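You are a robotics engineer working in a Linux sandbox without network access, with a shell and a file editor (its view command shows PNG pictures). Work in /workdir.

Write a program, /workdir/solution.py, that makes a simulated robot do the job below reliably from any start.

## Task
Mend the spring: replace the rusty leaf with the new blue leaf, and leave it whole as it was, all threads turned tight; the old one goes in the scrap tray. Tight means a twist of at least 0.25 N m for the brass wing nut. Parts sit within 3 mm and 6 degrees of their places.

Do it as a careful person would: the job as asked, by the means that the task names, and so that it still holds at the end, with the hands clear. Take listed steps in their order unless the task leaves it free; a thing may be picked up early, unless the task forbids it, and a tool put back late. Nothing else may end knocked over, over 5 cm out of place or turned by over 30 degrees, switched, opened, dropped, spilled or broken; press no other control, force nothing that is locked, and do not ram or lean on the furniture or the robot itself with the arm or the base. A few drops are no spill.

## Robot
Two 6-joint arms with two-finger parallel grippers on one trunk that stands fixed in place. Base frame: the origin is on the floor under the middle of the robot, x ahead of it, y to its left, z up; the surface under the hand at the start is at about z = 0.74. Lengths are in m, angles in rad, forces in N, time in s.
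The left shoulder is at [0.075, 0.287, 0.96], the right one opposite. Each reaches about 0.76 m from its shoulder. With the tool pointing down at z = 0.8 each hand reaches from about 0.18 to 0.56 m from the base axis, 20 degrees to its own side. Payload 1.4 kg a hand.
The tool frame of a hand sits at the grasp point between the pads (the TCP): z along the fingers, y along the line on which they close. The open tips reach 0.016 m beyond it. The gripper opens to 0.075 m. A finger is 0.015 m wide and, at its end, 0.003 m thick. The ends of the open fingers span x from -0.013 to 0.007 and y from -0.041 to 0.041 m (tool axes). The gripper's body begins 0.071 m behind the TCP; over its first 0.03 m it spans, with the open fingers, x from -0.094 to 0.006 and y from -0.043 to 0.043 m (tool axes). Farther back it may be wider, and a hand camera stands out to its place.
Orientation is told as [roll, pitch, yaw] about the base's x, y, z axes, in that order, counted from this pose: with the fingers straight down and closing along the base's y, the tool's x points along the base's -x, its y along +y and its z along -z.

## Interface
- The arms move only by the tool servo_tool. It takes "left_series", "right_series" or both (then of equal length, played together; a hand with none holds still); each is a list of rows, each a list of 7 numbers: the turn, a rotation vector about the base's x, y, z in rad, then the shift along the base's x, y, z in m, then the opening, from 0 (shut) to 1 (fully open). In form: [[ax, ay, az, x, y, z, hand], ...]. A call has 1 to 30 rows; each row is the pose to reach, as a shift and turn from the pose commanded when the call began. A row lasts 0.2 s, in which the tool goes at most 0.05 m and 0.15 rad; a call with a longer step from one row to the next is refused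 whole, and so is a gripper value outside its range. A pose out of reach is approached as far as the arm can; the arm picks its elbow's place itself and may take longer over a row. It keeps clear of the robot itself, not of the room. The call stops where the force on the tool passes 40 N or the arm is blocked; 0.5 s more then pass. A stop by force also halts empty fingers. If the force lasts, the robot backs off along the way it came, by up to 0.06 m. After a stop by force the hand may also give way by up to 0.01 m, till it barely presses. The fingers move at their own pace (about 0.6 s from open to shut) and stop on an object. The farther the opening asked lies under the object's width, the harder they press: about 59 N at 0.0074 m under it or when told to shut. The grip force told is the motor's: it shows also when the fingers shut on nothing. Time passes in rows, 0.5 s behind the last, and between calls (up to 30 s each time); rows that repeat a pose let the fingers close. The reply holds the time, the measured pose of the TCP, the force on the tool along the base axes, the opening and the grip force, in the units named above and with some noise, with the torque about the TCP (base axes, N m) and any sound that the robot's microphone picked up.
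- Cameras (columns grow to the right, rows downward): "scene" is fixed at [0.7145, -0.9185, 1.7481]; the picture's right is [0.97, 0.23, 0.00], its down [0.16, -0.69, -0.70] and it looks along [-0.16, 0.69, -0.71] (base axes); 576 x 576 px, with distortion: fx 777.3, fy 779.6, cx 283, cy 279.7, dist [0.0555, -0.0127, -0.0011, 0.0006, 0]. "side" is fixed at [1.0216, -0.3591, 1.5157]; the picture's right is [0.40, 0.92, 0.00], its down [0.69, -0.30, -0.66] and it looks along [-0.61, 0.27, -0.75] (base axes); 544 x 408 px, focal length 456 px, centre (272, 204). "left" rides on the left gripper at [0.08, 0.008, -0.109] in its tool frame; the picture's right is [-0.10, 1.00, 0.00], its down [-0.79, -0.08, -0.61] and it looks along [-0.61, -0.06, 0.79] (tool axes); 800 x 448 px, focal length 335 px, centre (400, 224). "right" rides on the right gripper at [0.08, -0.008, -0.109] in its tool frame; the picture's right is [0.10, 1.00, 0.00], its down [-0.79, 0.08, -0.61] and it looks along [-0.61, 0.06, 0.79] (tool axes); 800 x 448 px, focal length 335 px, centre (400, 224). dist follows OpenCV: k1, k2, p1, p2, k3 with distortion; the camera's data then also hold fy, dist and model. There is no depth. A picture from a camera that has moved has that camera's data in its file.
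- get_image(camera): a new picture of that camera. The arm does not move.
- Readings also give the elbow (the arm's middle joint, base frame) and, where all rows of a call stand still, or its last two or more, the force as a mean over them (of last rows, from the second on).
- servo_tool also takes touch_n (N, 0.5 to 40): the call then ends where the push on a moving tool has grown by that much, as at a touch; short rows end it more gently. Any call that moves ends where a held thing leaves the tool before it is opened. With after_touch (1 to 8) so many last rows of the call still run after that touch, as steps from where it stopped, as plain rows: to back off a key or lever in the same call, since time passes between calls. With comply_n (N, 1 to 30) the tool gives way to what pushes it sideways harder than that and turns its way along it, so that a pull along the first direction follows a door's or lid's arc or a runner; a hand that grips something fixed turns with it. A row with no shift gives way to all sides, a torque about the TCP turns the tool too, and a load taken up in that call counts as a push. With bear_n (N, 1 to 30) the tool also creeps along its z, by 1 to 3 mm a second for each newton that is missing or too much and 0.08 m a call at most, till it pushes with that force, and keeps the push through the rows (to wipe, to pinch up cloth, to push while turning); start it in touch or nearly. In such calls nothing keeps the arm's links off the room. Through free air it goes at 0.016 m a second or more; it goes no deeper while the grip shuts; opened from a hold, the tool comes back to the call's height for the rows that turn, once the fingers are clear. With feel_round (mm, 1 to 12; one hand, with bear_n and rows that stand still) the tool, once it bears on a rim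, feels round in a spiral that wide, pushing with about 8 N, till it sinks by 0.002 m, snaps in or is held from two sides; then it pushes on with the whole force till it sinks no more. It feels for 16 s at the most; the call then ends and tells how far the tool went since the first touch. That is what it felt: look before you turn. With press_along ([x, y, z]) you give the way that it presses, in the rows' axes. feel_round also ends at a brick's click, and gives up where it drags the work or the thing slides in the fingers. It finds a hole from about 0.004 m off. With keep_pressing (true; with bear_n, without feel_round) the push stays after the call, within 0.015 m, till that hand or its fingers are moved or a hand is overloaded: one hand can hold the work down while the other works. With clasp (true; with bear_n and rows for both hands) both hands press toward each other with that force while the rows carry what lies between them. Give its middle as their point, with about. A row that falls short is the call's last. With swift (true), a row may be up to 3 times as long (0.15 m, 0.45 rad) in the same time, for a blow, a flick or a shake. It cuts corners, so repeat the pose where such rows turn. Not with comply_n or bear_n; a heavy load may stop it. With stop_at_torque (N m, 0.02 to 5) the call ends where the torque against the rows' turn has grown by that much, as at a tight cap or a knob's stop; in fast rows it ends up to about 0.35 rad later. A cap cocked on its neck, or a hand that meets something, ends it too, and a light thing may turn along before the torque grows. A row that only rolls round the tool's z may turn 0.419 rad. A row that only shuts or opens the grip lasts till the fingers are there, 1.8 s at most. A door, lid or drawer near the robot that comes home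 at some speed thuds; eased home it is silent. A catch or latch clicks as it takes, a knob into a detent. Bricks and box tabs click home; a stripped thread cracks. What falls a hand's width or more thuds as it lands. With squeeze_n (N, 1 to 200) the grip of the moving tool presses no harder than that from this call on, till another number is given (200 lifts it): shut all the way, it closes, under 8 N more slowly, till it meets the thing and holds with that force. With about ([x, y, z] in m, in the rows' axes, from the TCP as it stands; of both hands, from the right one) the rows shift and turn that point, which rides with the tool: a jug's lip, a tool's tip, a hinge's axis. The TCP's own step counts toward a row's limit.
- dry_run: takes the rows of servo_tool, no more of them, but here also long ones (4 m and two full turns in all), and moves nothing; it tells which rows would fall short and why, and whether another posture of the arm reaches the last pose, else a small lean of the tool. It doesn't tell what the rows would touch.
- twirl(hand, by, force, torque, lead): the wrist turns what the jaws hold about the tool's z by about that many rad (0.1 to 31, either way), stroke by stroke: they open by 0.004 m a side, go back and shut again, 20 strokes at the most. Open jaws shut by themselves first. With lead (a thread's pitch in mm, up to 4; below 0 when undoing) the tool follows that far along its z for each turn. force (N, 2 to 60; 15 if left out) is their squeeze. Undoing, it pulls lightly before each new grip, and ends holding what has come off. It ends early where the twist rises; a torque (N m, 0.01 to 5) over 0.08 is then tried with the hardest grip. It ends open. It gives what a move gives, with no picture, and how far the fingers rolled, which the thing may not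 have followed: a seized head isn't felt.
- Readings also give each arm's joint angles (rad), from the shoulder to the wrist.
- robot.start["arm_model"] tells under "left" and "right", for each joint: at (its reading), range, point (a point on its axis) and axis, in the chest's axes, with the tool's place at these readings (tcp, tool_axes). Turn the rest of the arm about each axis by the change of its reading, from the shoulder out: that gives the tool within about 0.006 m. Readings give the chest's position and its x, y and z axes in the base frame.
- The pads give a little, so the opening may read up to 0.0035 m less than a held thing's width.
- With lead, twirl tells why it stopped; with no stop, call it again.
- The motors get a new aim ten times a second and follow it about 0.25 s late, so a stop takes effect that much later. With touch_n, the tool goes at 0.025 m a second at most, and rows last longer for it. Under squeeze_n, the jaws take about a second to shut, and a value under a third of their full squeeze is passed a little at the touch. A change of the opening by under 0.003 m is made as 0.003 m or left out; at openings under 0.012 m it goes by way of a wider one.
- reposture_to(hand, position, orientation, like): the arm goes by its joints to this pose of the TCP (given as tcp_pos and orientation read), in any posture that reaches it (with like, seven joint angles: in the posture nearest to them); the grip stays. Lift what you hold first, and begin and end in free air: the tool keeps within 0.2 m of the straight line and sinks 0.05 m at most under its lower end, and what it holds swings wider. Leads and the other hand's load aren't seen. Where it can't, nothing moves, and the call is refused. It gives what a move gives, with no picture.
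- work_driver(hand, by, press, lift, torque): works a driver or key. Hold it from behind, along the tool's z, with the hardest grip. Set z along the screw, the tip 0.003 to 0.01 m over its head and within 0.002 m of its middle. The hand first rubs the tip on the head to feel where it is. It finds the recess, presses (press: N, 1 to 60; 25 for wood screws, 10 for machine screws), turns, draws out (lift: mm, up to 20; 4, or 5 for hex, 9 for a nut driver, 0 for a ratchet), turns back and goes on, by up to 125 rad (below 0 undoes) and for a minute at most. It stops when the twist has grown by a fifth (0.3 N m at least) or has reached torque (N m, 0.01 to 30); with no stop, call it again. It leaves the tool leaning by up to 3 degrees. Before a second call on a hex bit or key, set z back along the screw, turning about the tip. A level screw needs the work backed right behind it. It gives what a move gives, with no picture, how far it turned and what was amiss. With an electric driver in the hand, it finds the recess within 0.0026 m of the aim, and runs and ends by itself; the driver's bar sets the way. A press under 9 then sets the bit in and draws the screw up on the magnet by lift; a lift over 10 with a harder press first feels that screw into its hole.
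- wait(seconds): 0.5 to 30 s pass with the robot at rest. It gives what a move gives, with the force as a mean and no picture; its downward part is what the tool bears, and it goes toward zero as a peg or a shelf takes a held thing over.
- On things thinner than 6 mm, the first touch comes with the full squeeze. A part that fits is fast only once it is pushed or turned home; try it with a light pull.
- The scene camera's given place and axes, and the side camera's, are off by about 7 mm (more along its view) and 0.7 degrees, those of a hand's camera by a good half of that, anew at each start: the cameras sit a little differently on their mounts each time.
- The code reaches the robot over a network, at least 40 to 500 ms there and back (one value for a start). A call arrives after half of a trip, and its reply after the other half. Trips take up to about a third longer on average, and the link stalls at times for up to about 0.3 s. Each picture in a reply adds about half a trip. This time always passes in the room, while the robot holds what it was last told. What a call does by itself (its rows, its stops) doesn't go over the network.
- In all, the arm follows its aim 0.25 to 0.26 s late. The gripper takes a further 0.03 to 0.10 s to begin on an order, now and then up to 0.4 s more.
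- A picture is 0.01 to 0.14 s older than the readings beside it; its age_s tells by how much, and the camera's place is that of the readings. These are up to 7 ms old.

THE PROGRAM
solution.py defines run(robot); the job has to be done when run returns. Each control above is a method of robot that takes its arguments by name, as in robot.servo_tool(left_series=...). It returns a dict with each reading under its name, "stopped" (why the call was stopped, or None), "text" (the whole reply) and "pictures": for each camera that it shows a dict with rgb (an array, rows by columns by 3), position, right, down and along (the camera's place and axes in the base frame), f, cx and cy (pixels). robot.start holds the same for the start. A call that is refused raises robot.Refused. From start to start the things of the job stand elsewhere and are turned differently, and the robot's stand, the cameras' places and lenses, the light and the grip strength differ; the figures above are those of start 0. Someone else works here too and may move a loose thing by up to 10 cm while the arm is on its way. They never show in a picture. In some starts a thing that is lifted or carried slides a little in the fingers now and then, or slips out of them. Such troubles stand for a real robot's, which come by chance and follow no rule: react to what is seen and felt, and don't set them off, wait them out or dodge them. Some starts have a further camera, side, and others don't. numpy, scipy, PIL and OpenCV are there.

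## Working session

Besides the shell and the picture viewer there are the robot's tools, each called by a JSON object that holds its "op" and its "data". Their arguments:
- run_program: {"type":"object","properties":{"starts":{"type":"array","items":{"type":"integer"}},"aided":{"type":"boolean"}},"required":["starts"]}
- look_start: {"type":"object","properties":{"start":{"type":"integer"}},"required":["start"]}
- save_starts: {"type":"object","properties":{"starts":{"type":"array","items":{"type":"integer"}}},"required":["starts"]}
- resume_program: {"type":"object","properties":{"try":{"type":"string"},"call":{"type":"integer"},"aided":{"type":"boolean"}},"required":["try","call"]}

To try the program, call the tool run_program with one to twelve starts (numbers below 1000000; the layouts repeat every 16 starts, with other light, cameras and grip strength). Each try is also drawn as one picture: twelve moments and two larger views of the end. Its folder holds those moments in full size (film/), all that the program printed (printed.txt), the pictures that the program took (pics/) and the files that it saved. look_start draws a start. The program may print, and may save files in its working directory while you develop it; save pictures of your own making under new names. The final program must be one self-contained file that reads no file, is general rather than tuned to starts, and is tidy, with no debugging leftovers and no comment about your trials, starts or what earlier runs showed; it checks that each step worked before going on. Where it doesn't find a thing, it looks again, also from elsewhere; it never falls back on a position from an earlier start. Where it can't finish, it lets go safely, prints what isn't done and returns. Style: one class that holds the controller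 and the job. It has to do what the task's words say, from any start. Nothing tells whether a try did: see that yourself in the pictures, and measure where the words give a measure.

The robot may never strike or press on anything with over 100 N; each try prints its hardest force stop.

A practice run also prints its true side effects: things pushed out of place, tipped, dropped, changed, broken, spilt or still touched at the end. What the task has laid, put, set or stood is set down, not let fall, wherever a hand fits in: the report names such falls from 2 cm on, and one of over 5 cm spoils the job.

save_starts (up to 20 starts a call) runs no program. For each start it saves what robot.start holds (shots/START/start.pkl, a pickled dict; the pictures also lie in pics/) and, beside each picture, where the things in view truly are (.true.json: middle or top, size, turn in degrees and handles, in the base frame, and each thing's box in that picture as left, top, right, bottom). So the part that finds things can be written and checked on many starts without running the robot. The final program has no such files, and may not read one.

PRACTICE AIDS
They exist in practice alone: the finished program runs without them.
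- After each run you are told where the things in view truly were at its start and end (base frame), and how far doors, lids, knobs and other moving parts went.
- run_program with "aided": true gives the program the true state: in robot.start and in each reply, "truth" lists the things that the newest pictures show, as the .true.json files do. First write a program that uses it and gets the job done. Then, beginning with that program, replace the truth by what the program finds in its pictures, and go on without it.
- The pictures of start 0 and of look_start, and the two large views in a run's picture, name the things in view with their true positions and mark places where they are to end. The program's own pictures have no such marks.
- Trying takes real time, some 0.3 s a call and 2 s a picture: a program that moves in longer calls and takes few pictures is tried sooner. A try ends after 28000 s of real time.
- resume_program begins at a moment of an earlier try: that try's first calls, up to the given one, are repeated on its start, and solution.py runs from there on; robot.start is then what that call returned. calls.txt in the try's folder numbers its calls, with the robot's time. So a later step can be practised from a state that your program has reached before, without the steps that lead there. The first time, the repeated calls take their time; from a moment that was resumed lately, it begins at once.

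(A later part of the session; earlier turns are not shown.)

```bash
cd /workdir && cat src/a_geo.py src/c_kin.py
```

```text
"""Mend a leaf spring: swap its rusty leaf for the blue one.

Lengths are in millimetres. Poses are 4 x 4 matrices in the frame of the spring's stand: x runs
along the spring, y from the pins' heads to their tips, z up from the table. The hand cameras
measure where the hands truly are by fitting a model of the spring to their pictures.
"""
from functools import partial, reduce
from itertools import product
from types import SimpleNamespace

import cv2
import numpy as np
from numpy.linalg import inv, norm
from scipy import ndimage
from scipy.spatial.transform import Rotation

HANDS = ("left", "right")
TABLE_HEIGHT = 740.0
FULL_OPENING = 75.0

# Materials, with the mean and spread of their colours (see material_maps). PLAIN is anything but wood,
# and HOLE is a small patch that is darker than all round it.
WOOD, GREEN, DARK, STEEL, RED, BRASS, RUST, BLUE, PLAIN, HOLE, FINGER = range(11)
COLOURS = np.array([
    [(0.00, 0.01, -0.06), (0.035, 0.05, 0.22)],
    [(-0.22, 0.09, -0.72), (0.06, 0.05, 0.29)],
    [(-0.02, 0.19, -0.86), (0.045, 0.045, 0.28)],
    [(-0.12, 0.25, -0.20), (0.06, 0.06, 0.33)],
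    [(0.87, 0.12, -0.67), (0.17, 0.09, 0.39)],
    [(0.19, -0.65, -0.85), (0.09, 0.22, 0.50)],
    [(0.37, -0.18, -0.58), (0.07, 0.07, 0.26)],
    [(-0.38, 0.62, -0.47), (0.09, 0.09, 0.28)]], np.float32)

CLIP_X = 108.0
BOLT_TOP = 106.0
LEAF_THICKNESS = 8.0
LEAF_HALF_WIDTH = 17.3
PIN_HOLE_Z = 84.5
PIN_MOUTH_Y = -91.0
PIN_HOME_Y = -41.2
TRAY_FLOOR = 4.0
NUT_HUB = (0.0, 0.0, 4.0)
NUT_PITCH = 1.5
NUT_MIDWAY = 96.0
NUT_TIGHT = 0.6
NUT_RIGHTS_ITSELF = 36.0
DRAG_LIFT = 7.0
DRAG_PLAY = 10.0
LEAF_BITE = 5.7
AIMS = np.array([(0, 0), (1, 0), (-1, 0), (0, 1), (0, -1)]) * 1.3
DOWN, INWARD = np.array([(0, 0, -1.0), (0, 1.0, 0)])


# ---------------------------------------------------------------- poses

def frame(rotation=np.eye(3), position=(0, 0, 0)):
    pose = np.eye(4)
    pose[:3, :3], pose[:3, 3] = rotation, position
    return pose


def rotation(vector):
    return cv2.Rodrigues(np.array(vector, float))[0]


def rotation_vector(matrix):
    return Rotation.from_matrix(matrix).as_rotvec()


def shift(x=0.0, y=0.0, z=0.0):
    return frame(position=(x, y, z))


def turn(axis, degrees):
    return frame(rotation(np.eye(3)["xyz".index(axis)] * np.radians(degrees)))


def carry(pose, points):
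    return points @ pose[:3, :3].T + pose[:3, 3]


def nudge(pose, step):
    """The pose shifted by step[:3] and turned about its own origin by step[3:]."""
    return frame(rotation(step[3:]) @ pose[:3, :3], pose[:3, 3] + step[:3])


def gap(start, goal):
    """The step that nudges start into goal."""
    return np.r_[goal[:3, 3] - start[:3, 3], rotation_vector(goal[:3, :3] @ start[:3, :3].T)]


def near(pose, other, millimetres, degrees):
    step = gap(pose, other)
    return norm(step[:3]) < millimetres and norm(step[3:]) < np.radians(degrees)


def heading(pose):
    return np.degrees(np.arctan2(pose[1, 0], pose[0, 0]))


def level(x, y, z, yaw):
    """Level poses, one for each element of the arguments."""
    x, y, z, yaw = (np.ravel(each) for each in np.broadcast_arrays(x, y, z, np.radians(yaw)))
    poses = np.tile(np.eye(4), (len(x), 1, 1))
    poses[:, :3, :3], poses[:, :3, 3] = Rotation.from_rotvec(np.outer(yaw, (0, 0, 1))).as_matrix(), np.c_[x, y, z]
    return poses


def spread(millimetres, degrees):
    """Covariance of a step, from the standard deviations of its shift and its turn."""
    return np.diag(np.r_[np.ones(3) * millimetres, np.ones(3) * np.radians(degrees)] ** 2)


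def grip(position, yaw, lean):
    """A tool pose. At yaw 0 the jaws close along y and a lean points the fingers toward +x."""
    return shift(*position) @ turn("z", yaw) @ turn("y", 180 - lean)


def turned_spread(covariance, pose):
    """The covariance of a step, told in the axes of this pose."""
    axes = np.kron(np.eye(2), pose[:3, :3])
    return axes.T @ covariance @ axes


def pinch(point, yaw, lean, tilt=0.0):
    """The grip that has the lowest corner of the fingertips level with the point, and their middle over it."""
    tips = grip((0, 0, 4.1 * abs(np.sin(np.radians(lean)))), 0, lean) @ shift(-2.4, 0, -15.6)
    return shift(*point) @ turn("z", yaw) @ turn("x", tilt) @ tips


# ---------------------------------------------------------------- shapes

def prism(polygon, low, high, axis=2):
    return np.array([np.insert(np.array(polygon, float), axis, end, 1) for end in (low, high)])


def box(x0, x1, y0, y1, z0, z1):
    return prism([(x0, y0), (x1, y0), (x1, y1), (x0, y1)], z0, z1)


def rod(radius, low, high, axis=2, sides=12):
    angles = (np.arange(sides) + 0.5) * 2 * np.pi / sides
    return prism(radius * np.c_[np.cos(angles), np.sin(angles)], low, high, axis)


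def solid(pieces):
    """Corners, face planes and edges of a body made of convex (material, two rings) pieces."""
    corners, normals, offsets, materials, first, edges = [], [], [], [], [], []
    for material, rings in pieces:
        count, corner, face = rings.shape[1], len(corners), len(normals)
        middle = rings.mean((0, 1))
        sides = [rings[[0, 0, 1, 1], [i, (i + 1) % count, (i + 1) % count, i]] for i in range(count)]
        for polygon in [*rings, *sides]:
            spokes = polygon - polygon.mean(0)
            normal = np.cross(spokes, np.roll(spokes, -1, 0)).sum(0)
            normal *= np.sign(normal @ (polygon.mean(0) - middle)) / norm(normal)
            normals.append(normal)
            offsets.append(normal @ polygon.mean(0))
            materials.append(material)
        for i in range(count):
            j = (i + 1) % count
            edges += [(corner + i, corner + j, face, face + 2 + i),
                      (corner + count + i, corner + count + j, face + 1, face + 2 + i),
                      (corner + j, corner + count + j, face + 2 + i, face + 2 + j)]
        first.append(face)
        corners += list(rings.reshape(-1, 3))
    points = [np.linspace(corners[i], corners[j], int(norm(corners[j] - corners[i]) / 12) + 2) for i, j, _, _ in edges]
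    return SimpleNamespace(
        hulls=[rings.reshape(-1, 3) for _, rings in pieces], points=np.unique(np.vstack(points).round(), axis=0),
        corners=np.array(corners), normals=np.array(normals), offsets=np.array(offsets),
        materials=np.array(materials), first=np.array(first), edges=np.array(edges),
        piece=np.searchsorted(first, np.arange(len(normals)), "right") - 1)


def leaf_pieces(half_length, material, top=0.0, tip_width=11.1):
    """An arched leaf, with the middle of its upper face at the height top."""
    stations = np.r_[np.linspace(23.5, half_length - 14, int(half_length / 32) + 1), half_length]
    rings = []
    for x in np.r_[-stations[::-1], stations]:
        width = tip_width if abs(x) == half_length else LEAF_HALF_WIDTH
        run = abs(x) - 23.5
        z = top - run ** 2 / 1070 + 2.65 * (run / 200) ** 3
        rings.append([(x, -width, z), (x, width, z),
                      (x, width, z - LEAF_THICKNESS), (x, -width, z - LEAF_THICKNESS)])
    return [(material, np.array(rings[i:i + 2])) for i in range(len(rings) - 1)]


def leaf_solid(half_length, material):
    """A loose leaf: its flat middle is cut into wedges round the bolt hole."""
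    pieces, hole = leaf_pieces(half_length, material), rod(5.7, 0, 1)[0, :, :2]
    rim = np.clip(8 * hole, (-23.5, -LEAF_HALF_WIDTH), (23.5, LEAF_HALF_WIDTH))
    del pieces[len(pieces) // 2]
    leaf = solid(pieces + [(material, prism([hole[i - 1], rim[i - 1], rim[i], hole[i]], -LEAF_THICKNESS, 0))
                           for i in range(len(hole))])
    leaf.materials[leaf.first[len(pieces):] + 5] = HOLE
    return leaf


def stand_solid():
    """The base plate with the bolt, the clips and the two leaves that stay on it."""
    pieces = [(GREEN, box(-255, 255, -40, 40, 0, 4)), (GREEN, box(-21.8, 21.8, -14.2, 14.2, 4, 60)),
              (STEEL, rod(4.1, 68, BOLT_TOP))]
    for x in (1, -1):
        pieces.append((STEEL, rod(5.6, -25.9, 25.9, 1) + [222.6 * x, 0, 20.5]))
        for y in (1, -1):
            flare = [(18.3, 88.8), (21.1, 88.8), (23.6, 97), (20.8, 97)]
            pieces += [(material, rings * [x, y, 1]) for material, rings in (
                (STEEL, rod(6.5, 4, 11.2, sides=6) + [170, 29.2, 0]),
                (GREEN, box(210, 235.2, 20.1, 25.7, 4, 31.5)),
                (STEEL, box(CLIP_X - 11, CLIP_X + 11, 18.3, 21.1, 48.6, 88.8)),
                (STEEL, prism(flare, CLIP_X - 11, CLIP_X + 11, 0)))]
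    return solid(pieces + leaf_pieces(224.4, DARK, 68, LEAF_HALF_WIDTH) + leaf_pieces(165, DARK, 76))


def pin_solid():
    """A pin along y, with the outer end of its head at the origin."""
    point = np.array([rod(2.7, 66, 70, 1)[0], rod(1.5, 66, 70, 1)[1]])
    return solid([(RED, box(-6.8, 6.8, 0, 20, -6.8, 6.8)), (STEEL, rod(2.7, 20, 66, 1)), (STEEL, point)])


def nut_solid():
    wing = prism([(11.3, 4.3), (23.9, 9.6), (23.9, 23.5), (21.4, 24.8), (15, 24.8), (8.7, 12.8)], -2.3, 2.3, 1)
    return solid([(BRASS, rod(10.4, 0, 12.4, sides=20)), (BRASS, wing), (BRASS, wing * [-1, 1, 1])])


def tipped_nut(tilt, roll=0.0):
    """The pose in which the nut touches the table when its axis is tilted so far."""
    pose = turn("x", tilt) @ turn("z", roll)
    return shift(z=-carry(pose, nut_solid().corners)[:, 2].min()) @ pose


def tray_solid():
    walls = [box(152, 155, -50, 50, 0, 25), box(-155, 155, 47, 50, 0, 25)]
    return solid([(STEEL, box(-152, 152, -47, 47, 0, 4))] + [(PLAIN, wall * [k, k, 1]) for wall in walls for k in (1, -1)])


def trunk_solid():
    """The slab that carries the arms, and the arms' feet, in the base frame."""
    return solid([(PLAIN, box(-80, 163, -428, 428, 798, 860))]
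                 + [(PLAIN, rod(48, 860, 1000, sides=8) + [60, y, 0]) for y in (300, -300)])


def hand_points(hand, opening):
    """Points on the outside of a whole hand, with its camera and wrist, in the tool frame."""
    finger = np.array([box(-1.7, 6.5, 0, 3.5, 15.6, 0)[0], box(-75, 6.5, 0, 27, -62, 0)[0]]) + [0, opening / 2, 0]
    camera = box(70, 102, -6, 22, -135, -100) * [1, 1 if hand == "left" else -1, 1]
    return solid([(FINGER, rings) for rings in (
        finger, finger * [1, -1, 1], camera, box(0, 70, -5, 5, -128, -118), box(-76, -12, -32, 32, -230, -101),
        box(-94, 6, -43, 43, -101, -70), box(-94, 6, -14, 14, -71, -70))]).points


def gripper_solid(hand, opening):
    """The fingers and their rail in the tool frame."""
    mirror = 1 if hand == "left" else -1
    levels = (15.6, 2, -6.5, -35, -50.6, -61.7)
    backs = (-1.7, -12.9, -21.5, -46.5, -64.1, -74.9)
    insides = (0, -0.4, 0.2, 1.8, 3.4, 4.2)
    pieces = [box(-80, -1.8, -38.1, 38.1, -100, -70.2),
              (box(-60, 5.2, -35.3, 24.7, -70.1, -63.2) + [0, opening / 2, 0]) * [1, mirror, 1]]
    for side, ridge, bevel, outsides in ((-1, 0.4, 0.5, (3.5, 6.1, 6.7, 18.1, 25, 26.6)),
                                         (1, -0.8, 3.0, (3.2, 5.8, 8.6, 20.4, 26.7, 26.9))):
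        rings = [[(6.5, inside, z), (6.5, outside - (0.5 if z > 0 else bevel), z),
                  (6.0 if z > 0 else ridge, outside, z), (back, inside + 0.2, z), (back, inside, z)]
                 for z, back, inside, outside in zip(levels, backs, insides, outsides)]
        rings = (np.array(rings) + [0, opening / 2, 0]) * [1, side * mirror, 1]
        pieces += [rings[i:i + 2] for i in range(len(rings) - 1)]
    return solid([(FINGER, rings) for rings in pieces])


# ---------------------------------------------------------------- arms

JOINT_FRICTION = np.array([3.3, 11, 6, 5.5, 6, 5]) * 1e-3   # rad by which a joint trails its command
JOINT_STIFFNESS = np.array([80, 80, 80, 20, 10, 10]) * 1e3   # N mm per rad
LEAST_ELBOW = 0.42   # rad; a straighter arm gains no reach and is hard to steer


def reading_pose(reply, hand):
    axes = Rotation.from_euler("xyz", reply[hand + "_orientation"]).as_matrix() @ np.diag([-1, 1, -1])
    return frame(axes, np.array(reply[hand + "_tcp_pos"]) * 1000)


def read_arm(start, hand):
    """An arm's joints in the base frame, and what the controller keeps about it."""
    model = {key: np.array(value) for key, value in start["arm_model"][hand].items()}
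    real = norm(model["axis"], axis=1) > 0.5
    chest = frame(Rotation.from_matrix(np.array(start["chest axes"]).T).as_matrix(),
                  np.array(start["chest position"]) * 1000)
    axes, joints, limits = model["axis"][real] @ chest[:3, :3].T, model["at"][real], model["range"][real].T
    limits[0, 2] = LEAST_ELBOW
    return SimpleNamespace(
        real=real, zero=joints, limits=limits,
        points=carry(chest, model["point"][real] * 1000), axes=axes / norm(axes, axis=1)[:, None],
        tool=chest @ frame(Rotation.from_matrix(model["tool_axes"].T).as_matrix(), model["tcp"] * 1000),
        joints=joints, command=joints, aim=joints, lead=np.zeros(6), sag=np.zeros(6), travel=0.0, load=0.0,
        opening=FULL_OPENING, let_go=FULL_OPENING, held=None, grasped=None, parked=False, setbacks=[])


def forward(arm, joints):
    """The tool's pose as the motors tell it, and its Jacobian."""
    pose, points, axes = np.eye(4), [], []
    for point, axis, angle in zip(arm.points, arm.axes, joints - arm.zero):
        points.append(carry(pose, point))
        axes.append(pose[:3, :3] @ axis)
        swing = rotation(axis * angle)
        pose = pose @ frame(swing, point - swing @ point)
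    pose, points, axes = pose @ arm.tool, np.array(points), np.array(axes)
    return pose, np.vstack([np.cross(axes, pose[:3, 3] - points).T, axes.T])


def inverse(arm, goal, joints, slack=0.0):
    """The joint angles that come nearest to the goal, within this slack of their limits."""
    weights, low, high = np.array([1, 1, 1, 300, 300, 300]), arm.limits[0] - slack, arm.limits[1] + slack
    for _ in range(40):
        pose, jacobian = forward(arm, joints)
        error, jacobian = weights * gap(pose, goal), weights[:, None] * jacobian
        for _ in range(3):
            step = np.linalg.solve(jacobian.T @ jacobian + 40 * np.eye(6), jacobian.T @ error)
            jacobian = jacobian * np.where(step < 0, joints > low, joints < high)
        moved = np.clip(joints + step * 0.3 / max(0.3, np.abs(step).max()), low, high)
        if np.abs(moved - joints).max() < 2e-5:
            break
        joints = moved
    return joints


def in_short_steps(arm, commands):
    """The commands after the first, with more between those that lie too far apart for one row."""
    poses, filled = [forward(arm, joints)[0] for joints in commands], []
    for i in range(1, len(commands)):
        step = gap(poses[i - 1], poses[i])
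        pieces = int(max(norm(step[:3]) / 44, norm(step[3:]) / 0.14)) + 1
        filled += list(np.linspace(commands[i - 1], commands[i], pieces + 1)[1:])
    return filled


def friction_lead(lead, change):
    """By how much the commands must lead the joints after this change; a reversal first takes up the slack."""
    sense, way = np.sign(change), np.abs(change)
    lead = lead + sense * np.maximum(0.8 * JOINT_FRICTION - sense * lead, 0) * (1 - np.exp(-way / 0.0015))
    return lead + (sense * JOINT_FRICTION - lead) * (1 - np.exp(-way / 0.03))


def strain(arm, poses, daring=0.0):
    """How near each tool pose in the base frame is to the arm's limits; infinite within a margin that daring uses up."""
    wrist = poses[:, :3, :3] @ (-44, 0, -166) + poses[:, :3, 3] - (*arm.points[0, :2], arm.points[1, 2])
    outward = wrist * (1, 1, 0) / norm(wrist[:, :2], axis=1)[:, None]
    sideways = np.cross((0, 0, 1), outward)
    hinge = np.cross(sideways, poses[:, :3, 2])
    hinge /= norm(hinge, axis=1)[:, None]
    pointing = np.cross(hinge, sideways)
    span = wrist - 74 * pointing - 20 * outward
    length = norm(span, axis=1)
    forearm = np.arcsin(span[:, 2] / length) - np.arccos(np.clip((length - 6200 / length) / 504, -1, 1))
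    bend = np.degrees(forearm - np.arctan2(pointing[:, 2], (pointing * outward).sum(1)))
    roll = np.degrees(np.arccos(np.clip((hinge * poses[:, :3, 0]).sum(1), -1, 1)))
    cost = (np.maximum(length - 400, 0) / 60) ** 2 + (np.maximum(roll - 90, 0) / 15) ** 2
    able = (170 < length) & (length < 503 + 8 * daring) & (roll < 111 + 4 * daring) & (bend < 98 + 2 * daring)
    return np.where(able, cost, np.inf)


def error_basis(pose, jacobian):
    """How a step of the stand, of each joint and of the tool on its wrist moves the tool."""
    stand = np.eye(6)
    stand[:3, 3:] = np.cross(np.eye(3), pose[:3, 3]).T
    return np.hstack([stand, jacobian, np.kron(np.eye(2), pose[:3, :3])])


def error_variances(node, others):
    """How much of each term of error_basis a posture shares with the others."""
    same_arm = np.array([other.hand == node.hand for other in others])[:, None]
    same_load = np.array([other.load == node.load for other in others])[:, None]
    apart = norm(np.array([other.joints for other in others]) - node.joints, axis=1)[:, None]
    since = np.abs(np.array([other.travel for other in others]) - node.travel)[:, None]
    alike, recent = np.exp(-0.5 * (apart / 0.8) ** 2), np.exp(-since / 1.0)
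    joints = np.radians([1.5, 1, 1, 2, 2, 2]) ** 2 + np.radians([0.2, 0.3, 0.3, 0.5, 0.5, 0.5]) ** 2 * alike
    joints = joints + np.radians([0.02, 0.15, 0.15, 0.2, 0.1, 0.1]) ** 2 * same_load
    tool = np.diag(spread(2.5, 0.7)) + np.diag(spread(1.5, 0.3)) * alike + np.diag(spread(0.4, 0.15)) * recent
    stand = np.tile(np.diag(spread((25, 25, 8), (0.5, 0.5, 3))), (len(others), 1))
    return np.hstack([stand, joints * same_arm, tool * same_arm])


# ---------------------------------------------------------------- room

CELL = 4.0
AXES = (*[np.arange(-520, 521, CELL, np.float32)] * 2, np.arange(0, 300, CELL, np.float32))
AMPLE = 24.0
TRUNK = trunk_solid()


def stamp(field, shape, pose):
    """Enter a body in a field, which holds each cell's distance from the nearest thing."""
    normals = shape.normals @ pose[:3, :3].T
    planes = np.c_[normals, shape.offsets + normals @ pose[:3, 3]].astype(np.float32)
    for piece, corners in enumerate(shape.hulls):
        corners = carry(pose, corners)
        spans = tuple(slice(*np.searchsorted(axis, (along.min() - AMPLE, along.max() + AMPLE)))
                      for axis, along in zip(AXES, corners.T))
        x, y, z = np.ix_(*(axis[span] for axis, span in zip(AXES, spans)))
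        distance = reduce(np.maximum, (a * x + b * y + (c * z - d) for a, b, c, d in planes[shape.piece == piece]))
        field[spans] = np.minimum(field[spans], distance)


def overhead(field):
    """The field for things that come down or go up: each cell counts what lies above it too."""
    return np.minimum.accumulate(field[..., ::-1], 2)[..., ::-1].copy()


def clearance(field, poses, points):
    """For each pose, the least value that the field has at the points carried by it."""
    least = [np.zeros(0)]
    for first in range(0, len(poses), 2000):
        some = poses[first:first + 2000]
        places = some[:, :3, :3] @ points.T + some[:, :3, 3:] - [[axis[0]] for axis in AXES]
        least.append(ndimage.map_coordinates(field, places.transpose(1, 0, 2) / CELL, order=1, mode="nearest").min(1))
    return np.concatenate(least)


def crowding(room, least, enough):
    return np.where(room > least, 6 * (np.maximum(enough - room, 0) / (enough - least)) ** 2, np.inf)


def flood(start, costs):
    """The cheapest sum of costs from the start to each cell of a grid, by steps between neighbours."""
    while True:
        sums = np.minimum(start, ndimage.minimum_filter(start, 3, mode="nearest") + costs)
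        if (sums == start).all():
            return sums
        start = sums


def trace_back(sums, cell):
    """The cells on the cheapest way from the start of a flood to this cell."""
    way, padded = [np.array(cell)], np.pad(sums, 1, constant_values=np.inf)
    while sums[tuple(way[0])] > 0:
        around = padded[tuple(slice(i, i + 3) for i in way[0])]
        way.insert(0, way[0] + np.unravel_index(around.argmin(), around.shape) - 1)
    return np.array(way)
```

```bash
cd /workdir && cat src/d_ctl.py | head -350
```

```text
# ---------------------------------------------------------------- the things of the job

def loose_part(shape, home, lies, fitted=True, weight=0.0, **fitting):
    """A thing of the job. Its pose counts from the tool while it is held, and is None while unknown.

    On the spring, freedom bounds the steps that it can make from its home, play tells how far from there to
    look for it, and way_out how it comes off. Each way in which it can lie loose, the usual one first, has
    its rest pose, grips with their costs for carrying it, and handles for dragging it.
    """
    return SimpleNamespace(shape=shape, home=home, lies=lies, fitted=fitted, pose=home if fitted else None, floor=0.0,
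                           spot=None, last_seen=shift(y=-120), weight=weight, fitters=HANDS, **lies[0], **fitting)


def leaf_part(half_length, material, top, rest_height, fitted=True):
    """A leaf is held across its middle, whether it lies arch up or on its back."""
    handles = [((x, 0), yaw) for x in (0, -35, 35, -65, 65, -100, 100) for yaw in (0, 180) if abs(x) < half_length - 15]
    lies = [dict(rest=rest, width=35.0, opening=53.0, handles=handles,
                 grips=[(lean / 25, inv(rest) @ pinch((0, 0, height), yaw, lean))
                        for yaw in (0, 180) for lean in (0, 10, 18, 25, 31, 36, 40)])
            for rest, height in ((shift(z=rest_height), rest_height - LEAF_BITE), (turn("x", 180), 2.3))]
    return loose_part(leaf_solid(half_length, material), shift(z=top), lies, fitted, 0.043 * half_length,
                      way_out=shift(z=35), freedom=np.outer((-4, 4), (0, 0, 0, 0, 0, 1)),
                      play=[spread((0.7, 0.7, 1), (0.7, 0.7, 3)), spread((1, 1, 10), (3, 3, 8)),
                            spread((10, 6, 12), (5, 6, 8))])


def pin_part(x):
    lie = dict(rest=shift(z=7), width=13.0, opening=31.0, handles=[((0, 9), 90), ((0, 9), -90)],
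               grips=[(abs(lean - 30) / 10, pinch((0, 6, -4.5), 90, lean)) for lean in (25, 30, 35, 40)])
    return loose_part(pin_solid(), shift(x, PIN_HOME_Y, 82.5) @ turn("x", 1.8), [lie],
                      way_out=shift(y=-65), freedom=np.outer((-40, 0), (0, 1, 0, 0, 0, 0)),
                      play=[spread((0.5, 2, 0.4), (0.7, 3, 1)), spread((1, 25, 1), 3)])


def nut_part():
    """The nut is held by its hub while it is upright, and by the tips of its wings while it is tipped over."""
    lies = [dict(rest=np.eye(4), width=20.0, opening=62.0, grips=[],
                 handles=[((0, 0), yaw) for yaw in (-20, 0, 20, 160, 180, 200)])]
    for rest in (tipped_nut(123), tipped_nut(90, 20), tipped_nut(90, -20)):
        wing = carry(rest, np.array([0, 0, 15]))[1]
        lies.append(dict(rest=rest, width=48.0, opening=66.0, handles=[((0, wing), 90), ((0, wing), -90)],
                         grips=[(0.0, inv(rest) @ pinch((0, wing + lean / 14, 2), 90 * side, lean * side))
                                for side in (1, -1) for lean in (-30, -15, 0, 15, 30, 37, 43)]))
    return loose_part(nut_solid(), shift(z=92), lies, way_out=shift(z=20),
                      freedom=np.array([(0, 0, 0, 0, 0, -4), (0, 0, 10, 0, 0, 4)]),
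                      play=[spread((0.3, 0.3, 1.5), (0.5, 0.5, 10)), spread((0.5, 0.5, 4), (1, 1, 50)),
                            spread((1.5, 1.5, 3), (8, 8, 40))])


def require(condition, trouble):
    if not condition:
        raise RuntimeError(trouble)


class SpringMender:
    """Steers the arms by what the cameras see, and does the job with them."""

    def __init__(self, robot):
        self.robot = robot
        self.arms = {hand: read_arm(robot.start, hand) for hand in HANDS}
        self.base = np.eye(4)
        self.sightings = []
        self.woods = {}
        self.daring = 0.0
        self.bite = LEAF_BITE - 0.3
        self.votes = np.zeros((2, len(AXES[0]), len(AXES[1])))
        self.take_readings(robot.start)
        self.parts = {
            "stand": loose_part(stand_solid(), np.eye(4), [dict(rest=np.eye(4))]),
            "rusty leaf": leaf_part(130, RUST, 84, 17.4),
            "short leaf": leaf_part(85, DARK, 92, 11.2),
            "blue leaf": leaf_part(130, BLUE, 84, 17.4, fitted=False),
            "nut": nut_part(),
            "left pin": pin_part(-CLIP_X),
            "right pin": pin_part(CLIP_X),
            "tray": loose_part(tray_solid(), None, [dict(rest=np.eye(4))], fitted=False)}

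    # ------------------------------------------------------------ where the hands are

    def take_readings(self, reply):
        self.reply = reply
        for hand, arm in self.arms.items():
            arm.width = reply[hand + "_grip_width"] * 1000
            self.set_joints(hand, reading_pose(reply, hand), np.array(reply[hand + "_joint angles"])[arm.real])

    def set_joints(self, hand, reading, guess):
        arm = self.arms[hand]
        joints = inverse(arm, reading, guess, 0.3)
        arm.travel += norm(joints - arm.joints)
        arm.joints = joints

    def node(self, hand, joints):
        """A posture of an arm, with the tool's pose as the motors tell it."""
        arm = self.arms[hand]
        pose, jacobian = forward(arm, joints)
        pose = self.base @ pose
        return SimpleNamespace(hand=hand, joints=joints, load=arm.load, pose=pose,
                               travel=arm.travel + norm(joints - arm.joints),
                               basis=error_basis(pose, np.kron(np.eye(2), self.base[:3, :3]) @ jacobian))

    def shared_error(self, node, others):
        bases = np.array([other.basis for other in others])
        return np.einsum("af,nf,nbf->anb", node.basis, error_variances(node, others), bases).reshape(6, -1)

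    def learn(self, node, true_pose, covariance):
        """Add a sighting to the Gaussian process that tells how far the motors' readings are off."""
        node.error, node.noise = gap(node.pose, true_pose), covariance + spread(0.1, 0.03)
        self.sightings = self.sightings[:10] + self.sightings[10:][-110:] + [node]
        gram = np.vstack([self.shared_error(each, self.sightings) for each in self.sightings])
        for i, each in enumerate(self.sightings):
            gram[6 * i:6 * i + 6, 6 * i:6 * i + 6] += each.noise
        self.precision = inv(gram)
        weights = self.precision @ np.concatenate([each.error for each in self.sightings])
        self.terms = np.array([w @ each.basis for w, each in zip(weights.reshape(-1, 6), self.sightings)])

    def error_terms(self, node):
        if not self.sightings:
            return np.zeros(node.basis.shape[1])
        return (error_variances(node, self.sightings) * self.terms).sum(0)

    def doubt(self, node):
        covariance = self.shared_error(node, [node])
        if self.sightings:
            shared = self.shared_error(node, self.sightings)
            covariance = covariance - shared @ self.precision @ shared.T
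        return (covariance + covariance.T) / 2

    def robot_frame(self):
        """Where the robot's base stands, by all sightings so far."""
        return nudge(np.eye(4), self.error_terms(self.node("left", self.arms["left"].joints))[:6]) @ self.base

    def tool(self, hand, joints=None):
        """The true pose of the tool, now or at other joint angles."""
        node = self.node(hand, self.arms[hand].joints if joints is None else joints)
        return nudge(node.pose, node.basis @ self.error_terms(node))

    def joints_for(self, hand, goal, joints):
        """The joint angles, near the given ones, that truly bring the tool to the goal."""
        for _ in range(4):
            before, node = joints, self.node(hand, joints)
            reading = inv(self.base) @ nudge(goal, -node.basis @ self.error_terms(node))
            joints = inverse(self.arms[hand], reading, joints)
            if np.abs(joints - before).max() < 0.004:
                break
        return joints

    # ------------------------------------------------------------ moving

    def play(self, hand, commands, **options):
        """Send the arm through these joint angles. Tells why it stopped, if it did."""
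        arm = self.arms[hand]
        while commands:
            commands, start = in_short_steps(arm, [arm.command, *commands]), forward(arm, arm.command)[0]
            steps = [gap(start, forward(arm, joints)[0]) for joints in commands[:30]]
            rows = [[*step[3:].tolist(), *(step[:3] / 1000).tolist(), arm.opening / FULL_OPENING] for step in steps]
            self.take_readings(self.robot.servo_tool(**{hand + "_series": rows}, **options))
            if self.reply["stopped"]:
                arm.command, arm.lead = arm.joints, -arm.sag
                return self.reply["stopped"]
            arm.command = arm.joints + commands[-1] - arm.aim if self.fell_short() else commands[len(rows) - 1]
            commands = commands[30:]
        return None

    def fell_short(self):
        return "out of reach" in self.reply["text"]

    def drive(self, hand, *goals, stride=30.0, push=(0, 0, 0), **options):
        """Go through the goals in straight lines, leading each joint by its friction, its sag and the force on it."""
        arm = self.arms[hand]
        arm.parked, force = False, np.add(push, (0, 0, arm.load)) @ self.base[:3, :3]
        pose, joints, commands = self.tool(hand), arm.joints, []
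        for goal in goals:
            way = gap(pose, goal)
            count = max(int(max(norm(way[:3]) / stride, norm(way[3:]) / 0.13)) + 1, 3 // len(goals))
            for share in np.arange(1, count + 1) / count:
                arm.aim = self.joints_for(hand, nudge(pose, way * share), joints)
                arm.lead, joints = friction_lead(arm.lead, arm.aim - joints), arm.aim
                command = arm.aim + arm.lead + arm.sag + force @ forward(arm, joints)[1][:3] / JOINT_STIFFNESS
                commands.append(np.clip(command, *arm.limits))
            pose = goal
        return self.play(hand, commands + commands[-1:], **options)

    def press(self, hand, *goals, stride=4.0, push=(0, 0, 0)):
        """Drive toward a pose that something may keep the hand from, and push on that with a force."""
        stop = self.drive(hand, *goals, stride=stride, push=push)
        require(not stop, stop)

    def take_up(self, hand):
        """Add to the joints' lead what they fell short by in the last move."""
        arm = self.arms[hand]
        short = np.clip(arm.aim - arm.joints, -0.03, 0.03) * (not self.fell_short())
        arm.sag, arm.lead = arm.sag + 0.2 * short, arm.lead + 0.7 * short

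    def move(self, hand, *goals, tolerance=12.0, stride=30.0):
        """Drive through free air, then correct the last pose till it is within the tolerance."""
        arm = self.arms[hand]
        sag, misses = arm.sag, []
        while len(misses) < 10:
            self.press(hand, *(goals[-1:] if misses else goals), stride=stride)
            off = gap(self.tool(hand), goals[-1])
            misses.append(norm(off[:3]))
            hindered = self.fell_short() or norm(np.add(self.reply[hand + "_force"], (0, 0, arm.load))) > 6
            if hindered and len(misses) > 2 and min(misses[-3:]) > 4:
                arm.sag, arm.lead = sag, arm.lead + arm.sag - sag
                break
            self.take_up(hand)
            if norm(off[:3] / tolerance) < 1 and norm(off[3:]) < 0.015 + 0.004 * np.max(tolerance):
                return
        require(misses[-1] < 15, f"something is in the {hand} hand's way")

    def set_opening(self, hand, opening):
        arm = self.arms[hand]
        arm.opening = float(opening)
        self.play(hand, [arm.command])

    def route(self, hand, goal):
        """Tool poses on the way to the goal, in an arc over the work and round what stands higher."""
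        arm, start, robot = self.arms[hand], self.tool(hand), self.robot_frame()
        way = gap(start, goal)
        count = int(max(norm(way[:2]) / 22, norm(way[3:]) / 0.11)) + 2
        direct = np.array([self.tool(hand, joints) for joints in
                           np.linspace(arm.joints, self.joints_for(hand, goal, arm.zero), count)])
        direct[:, 2, 3], share = np.linspace((start[2, 3], 0), (goal[2, 3], 1), count).T
        points, field = hand_points(hand, max(arm.opening, arm.width)), overhead(self.obstacles(arm.held))
        if arm.held:
            points = np.vstack([points, carry(self.parts[arm.held].pose, self.parts[arm.held].shape.points)])
        routes = []
        for bulge, angle in [(0, 0), *product((35, 70, 110), np.arange(8) * np.pi / 4)]:
            route = direct.copy()
            route[:, :2, 3] += np.outer(np.minimum(2 - np.abs(4 * share - 2), 1), (np.cos(angle), np.sin(angle))) * bulge
            heights, low = route[:, 2, 3], np.ones(count, bool)
            enough = np.minimum(clearance(field, level(0, 0, np.maximum(180 - heights, 0), 0) @ route, points) - 1, 18)
            while low.any():
                low[low] = clearance(field, route[low], points) < enough[low]
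                heights[low] += 6
            arch = np.minimum(np.maximum.accumulate(heights), np.maximum.accumulate(heights[::-1])[::-1])
            heights[:] = np.maximum(heights, np.minimum(ndimage.maximum_filter1d(arch, 5), 185))
            for _ in range(12):
                beyond = np.isinf(strain(arm, inv(robot) @ route))
                inward = carry(robot, arm.points[0])[:2] - route[beyond, :2, 3]
                route[beyond, :2, 3] += 3 * inward / norm(inward, axis=1)[:, None]
            crowded = (np.maximum(18 - clearance(field, route, points), 0) ** 2).sum()
            routes.append((crowded + bulge / 2 + 100 * beyond.sum(), route))
            if crowded < 15:
                break
        return min(routes, key=lambda each: each[0])[1]

    def travel(self, hand, goal, tolerance=12.0):
        self.move(hand, *self.route(hand, goal), goal, tolerance=tolerance)

    def park(self, *hands):
        for hand in hands:
            if not self.arms[hand].parked:
                self.travel(hand, self.robot_frame() @ grip((275, 365 if hand == "left" else -365, 1000), 0, 3), 25.0)
                self.arms[hand].parked = True

    # ------------------------------------------------------------ seeing

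    def place_of(self, name):
        for hand, arm in self.arms.items():
            if arm.held == name:
                return self.tool(hand) @ self.parts[name].pose
        return self.parts[name].pose

    def bodies(self, view):
        """All that is known to stand before the camera, in its frame."""
        bodies = {name: (part.shape, inv(view.pose) @ self.place_of(name))
                  for name, part in self.parts.items() if part.pose is not None}
        bodies["trunk"] = (TRUNK, inv(view.pose) @ self.robot_frame())
        if view.camera in HANDS:
            arm = self.arms[view.camera]
            bodies["gripper"] = (gripper_solid(view.camera, arm.width), inv(arm.mount))
        return bodies

    def picture(self, camera):
        return self.robot.get_image(camera=camera)["pictures"][camera]

    def calibrate_mount(self, hand, picture):
        """Find how the camera sits on its hand from the outline of the open fingers."""
        arm, view = self.arms[hand], read_picture(picture)
        arm.told_mount = inv(forward(arm, arm.joints)[0]) @ view.told
        shape = gripper_solid(hand, arm.width)
        view.size = view.size - (0, 18)
        points, across = outline(view, {"gripper": (shape, inv(arm.told_mount))}, ["gripper"], 3.0)
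        bright = np.maximum(np.clip((view.shade.mean(2) - 135) / 25, 0, 1), 1 - view.maps[DARK] * 3).clip(0, 1)
        best = np.zeros(3)
        for span, blur in ((12, 5), (3, 2), (1, 1)):
            grid = np.stack(np.meshgrid(*[np.linspace(-span, span, 13)] * 3), -1).reshape(-1, 3)
            offsets = best + grid * (0.8, 0.8, 1.5)
            image, pixels = cv2.GaussianBlur(bright, (0, 0), blur), project(view, points + offsets[:, None])
            contrast = pick(image, pixels + 1.5 * blur * across) - pick(image, pixels - 1.5 * blur * across)
            best = offsets[contrast.mean(1).argmax()]
        anchor = shift(*best)
        result = fit(view, {"gripper": (shape, anchor @ inv(arm.told_mount))}, ["gripper"], anchor, spread(3, 0.45))
        arm.mount = arm.told_mount @ inv(anchor @ nudge(np.eye(4), result.step))
        return result.agreement > 0.4

    def find_stand(self, pictures):
        """Set the frame of the stand from the picture that shows the whole spring best."""
        whole = {name: (part.shape, part.pose) for name, part in self.parts.items() if part.fitted}
        found = []
        for camera, picture in pictures.items():
            view = read_picture(picture)
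            view.pose, self.woods[camera] = shift(z=-TABLE_HEIGHT) @ view.told, view.wood
            place, score = spot(view, whole, (450, 0), 450)
            found.append((score * (0.75 if camera in HANDS else 1), place))
        score, place = max(found, key=lambda each: each[0])
        self.base, self.sightings = inv(shift(z=TABLE_HEIGHT) @ place), []
        return score > 0.17

    def look(self, camera, picture=None):
        """Take a picture, and measure the camera's pose by the spring wherever that shows in it."""
        view = read_picture(picture or self.picture(camera), self.woods[camera])
        view.camera = camera
        if camera in HANDS:
            arm = self.arms[camera]
            self.set_joints(camera, view.told @ inv(arm.told_mount), arm.joints)
            node, pivot = self.node(camera, arm.joints), self.tool(camera)
            view.pose, covariance = pivot @ arm.mount, 2 * self.doubt(node) + spread(1.5, 0.5)
        else:
            pivot, covariance = np.eye(4), spread((20, 20, 12), (0.8, 0.8, 2.5))
            view.pose = self.robot_frame() @ view.told
        bodies, anchor = self.bodies(view), shift(*pivot[:3, 3])
        world = [name for name in bodies if name not in ("gripper", *(arm.held for arm in self.arms.values()))]
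        result = fit(view, bodies, [name for name in world if name in self.parts and self.parts[name].fitted],
                     inv(view.pose) @ anchor, covariance, world)
        view.sure = result.agreement > 0.45 and len(result.points) > 200
        if view.sure:
            correction = anchor @ inv(nudge(np.eye(4), result.step)) @ inv(anchor)
            view.pose = correction @ view.pose
            if camera in HANDS:
                trust = min(len(result.points) / 600, 1) ** 2
                self.learn(node, correction @ pivot, inv(trust * result.information + inv(covariance)))
                view.pose = self.tool(camera) @ arm.mount
        if camera in HANDS and self.sightings:
            shown = np.float32(~cover(view, self.bodies(view).values()))
            self.votes += [plan_view(view, image, (0, 0), AXES[0][-1], CELL, 0).T
                           for image in (shown * view.maps[WOOD], shown)]
        return view

    def measure(self, view, name, covariance, least=0.45):
        """Refine the pose of a part from a picture. Gives how well it matches, or zero if it doesn't show there."""
        bodies, part = self.bodies(view), self.parts[name]
        result = fit(view, bodies, [name], bodies[name][1], covariance)
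        if result.agreement < least or result.score < 0.65:
            return 0.0
        part.pose = part.pose @ nudge(np.eye(4), result.step)
```

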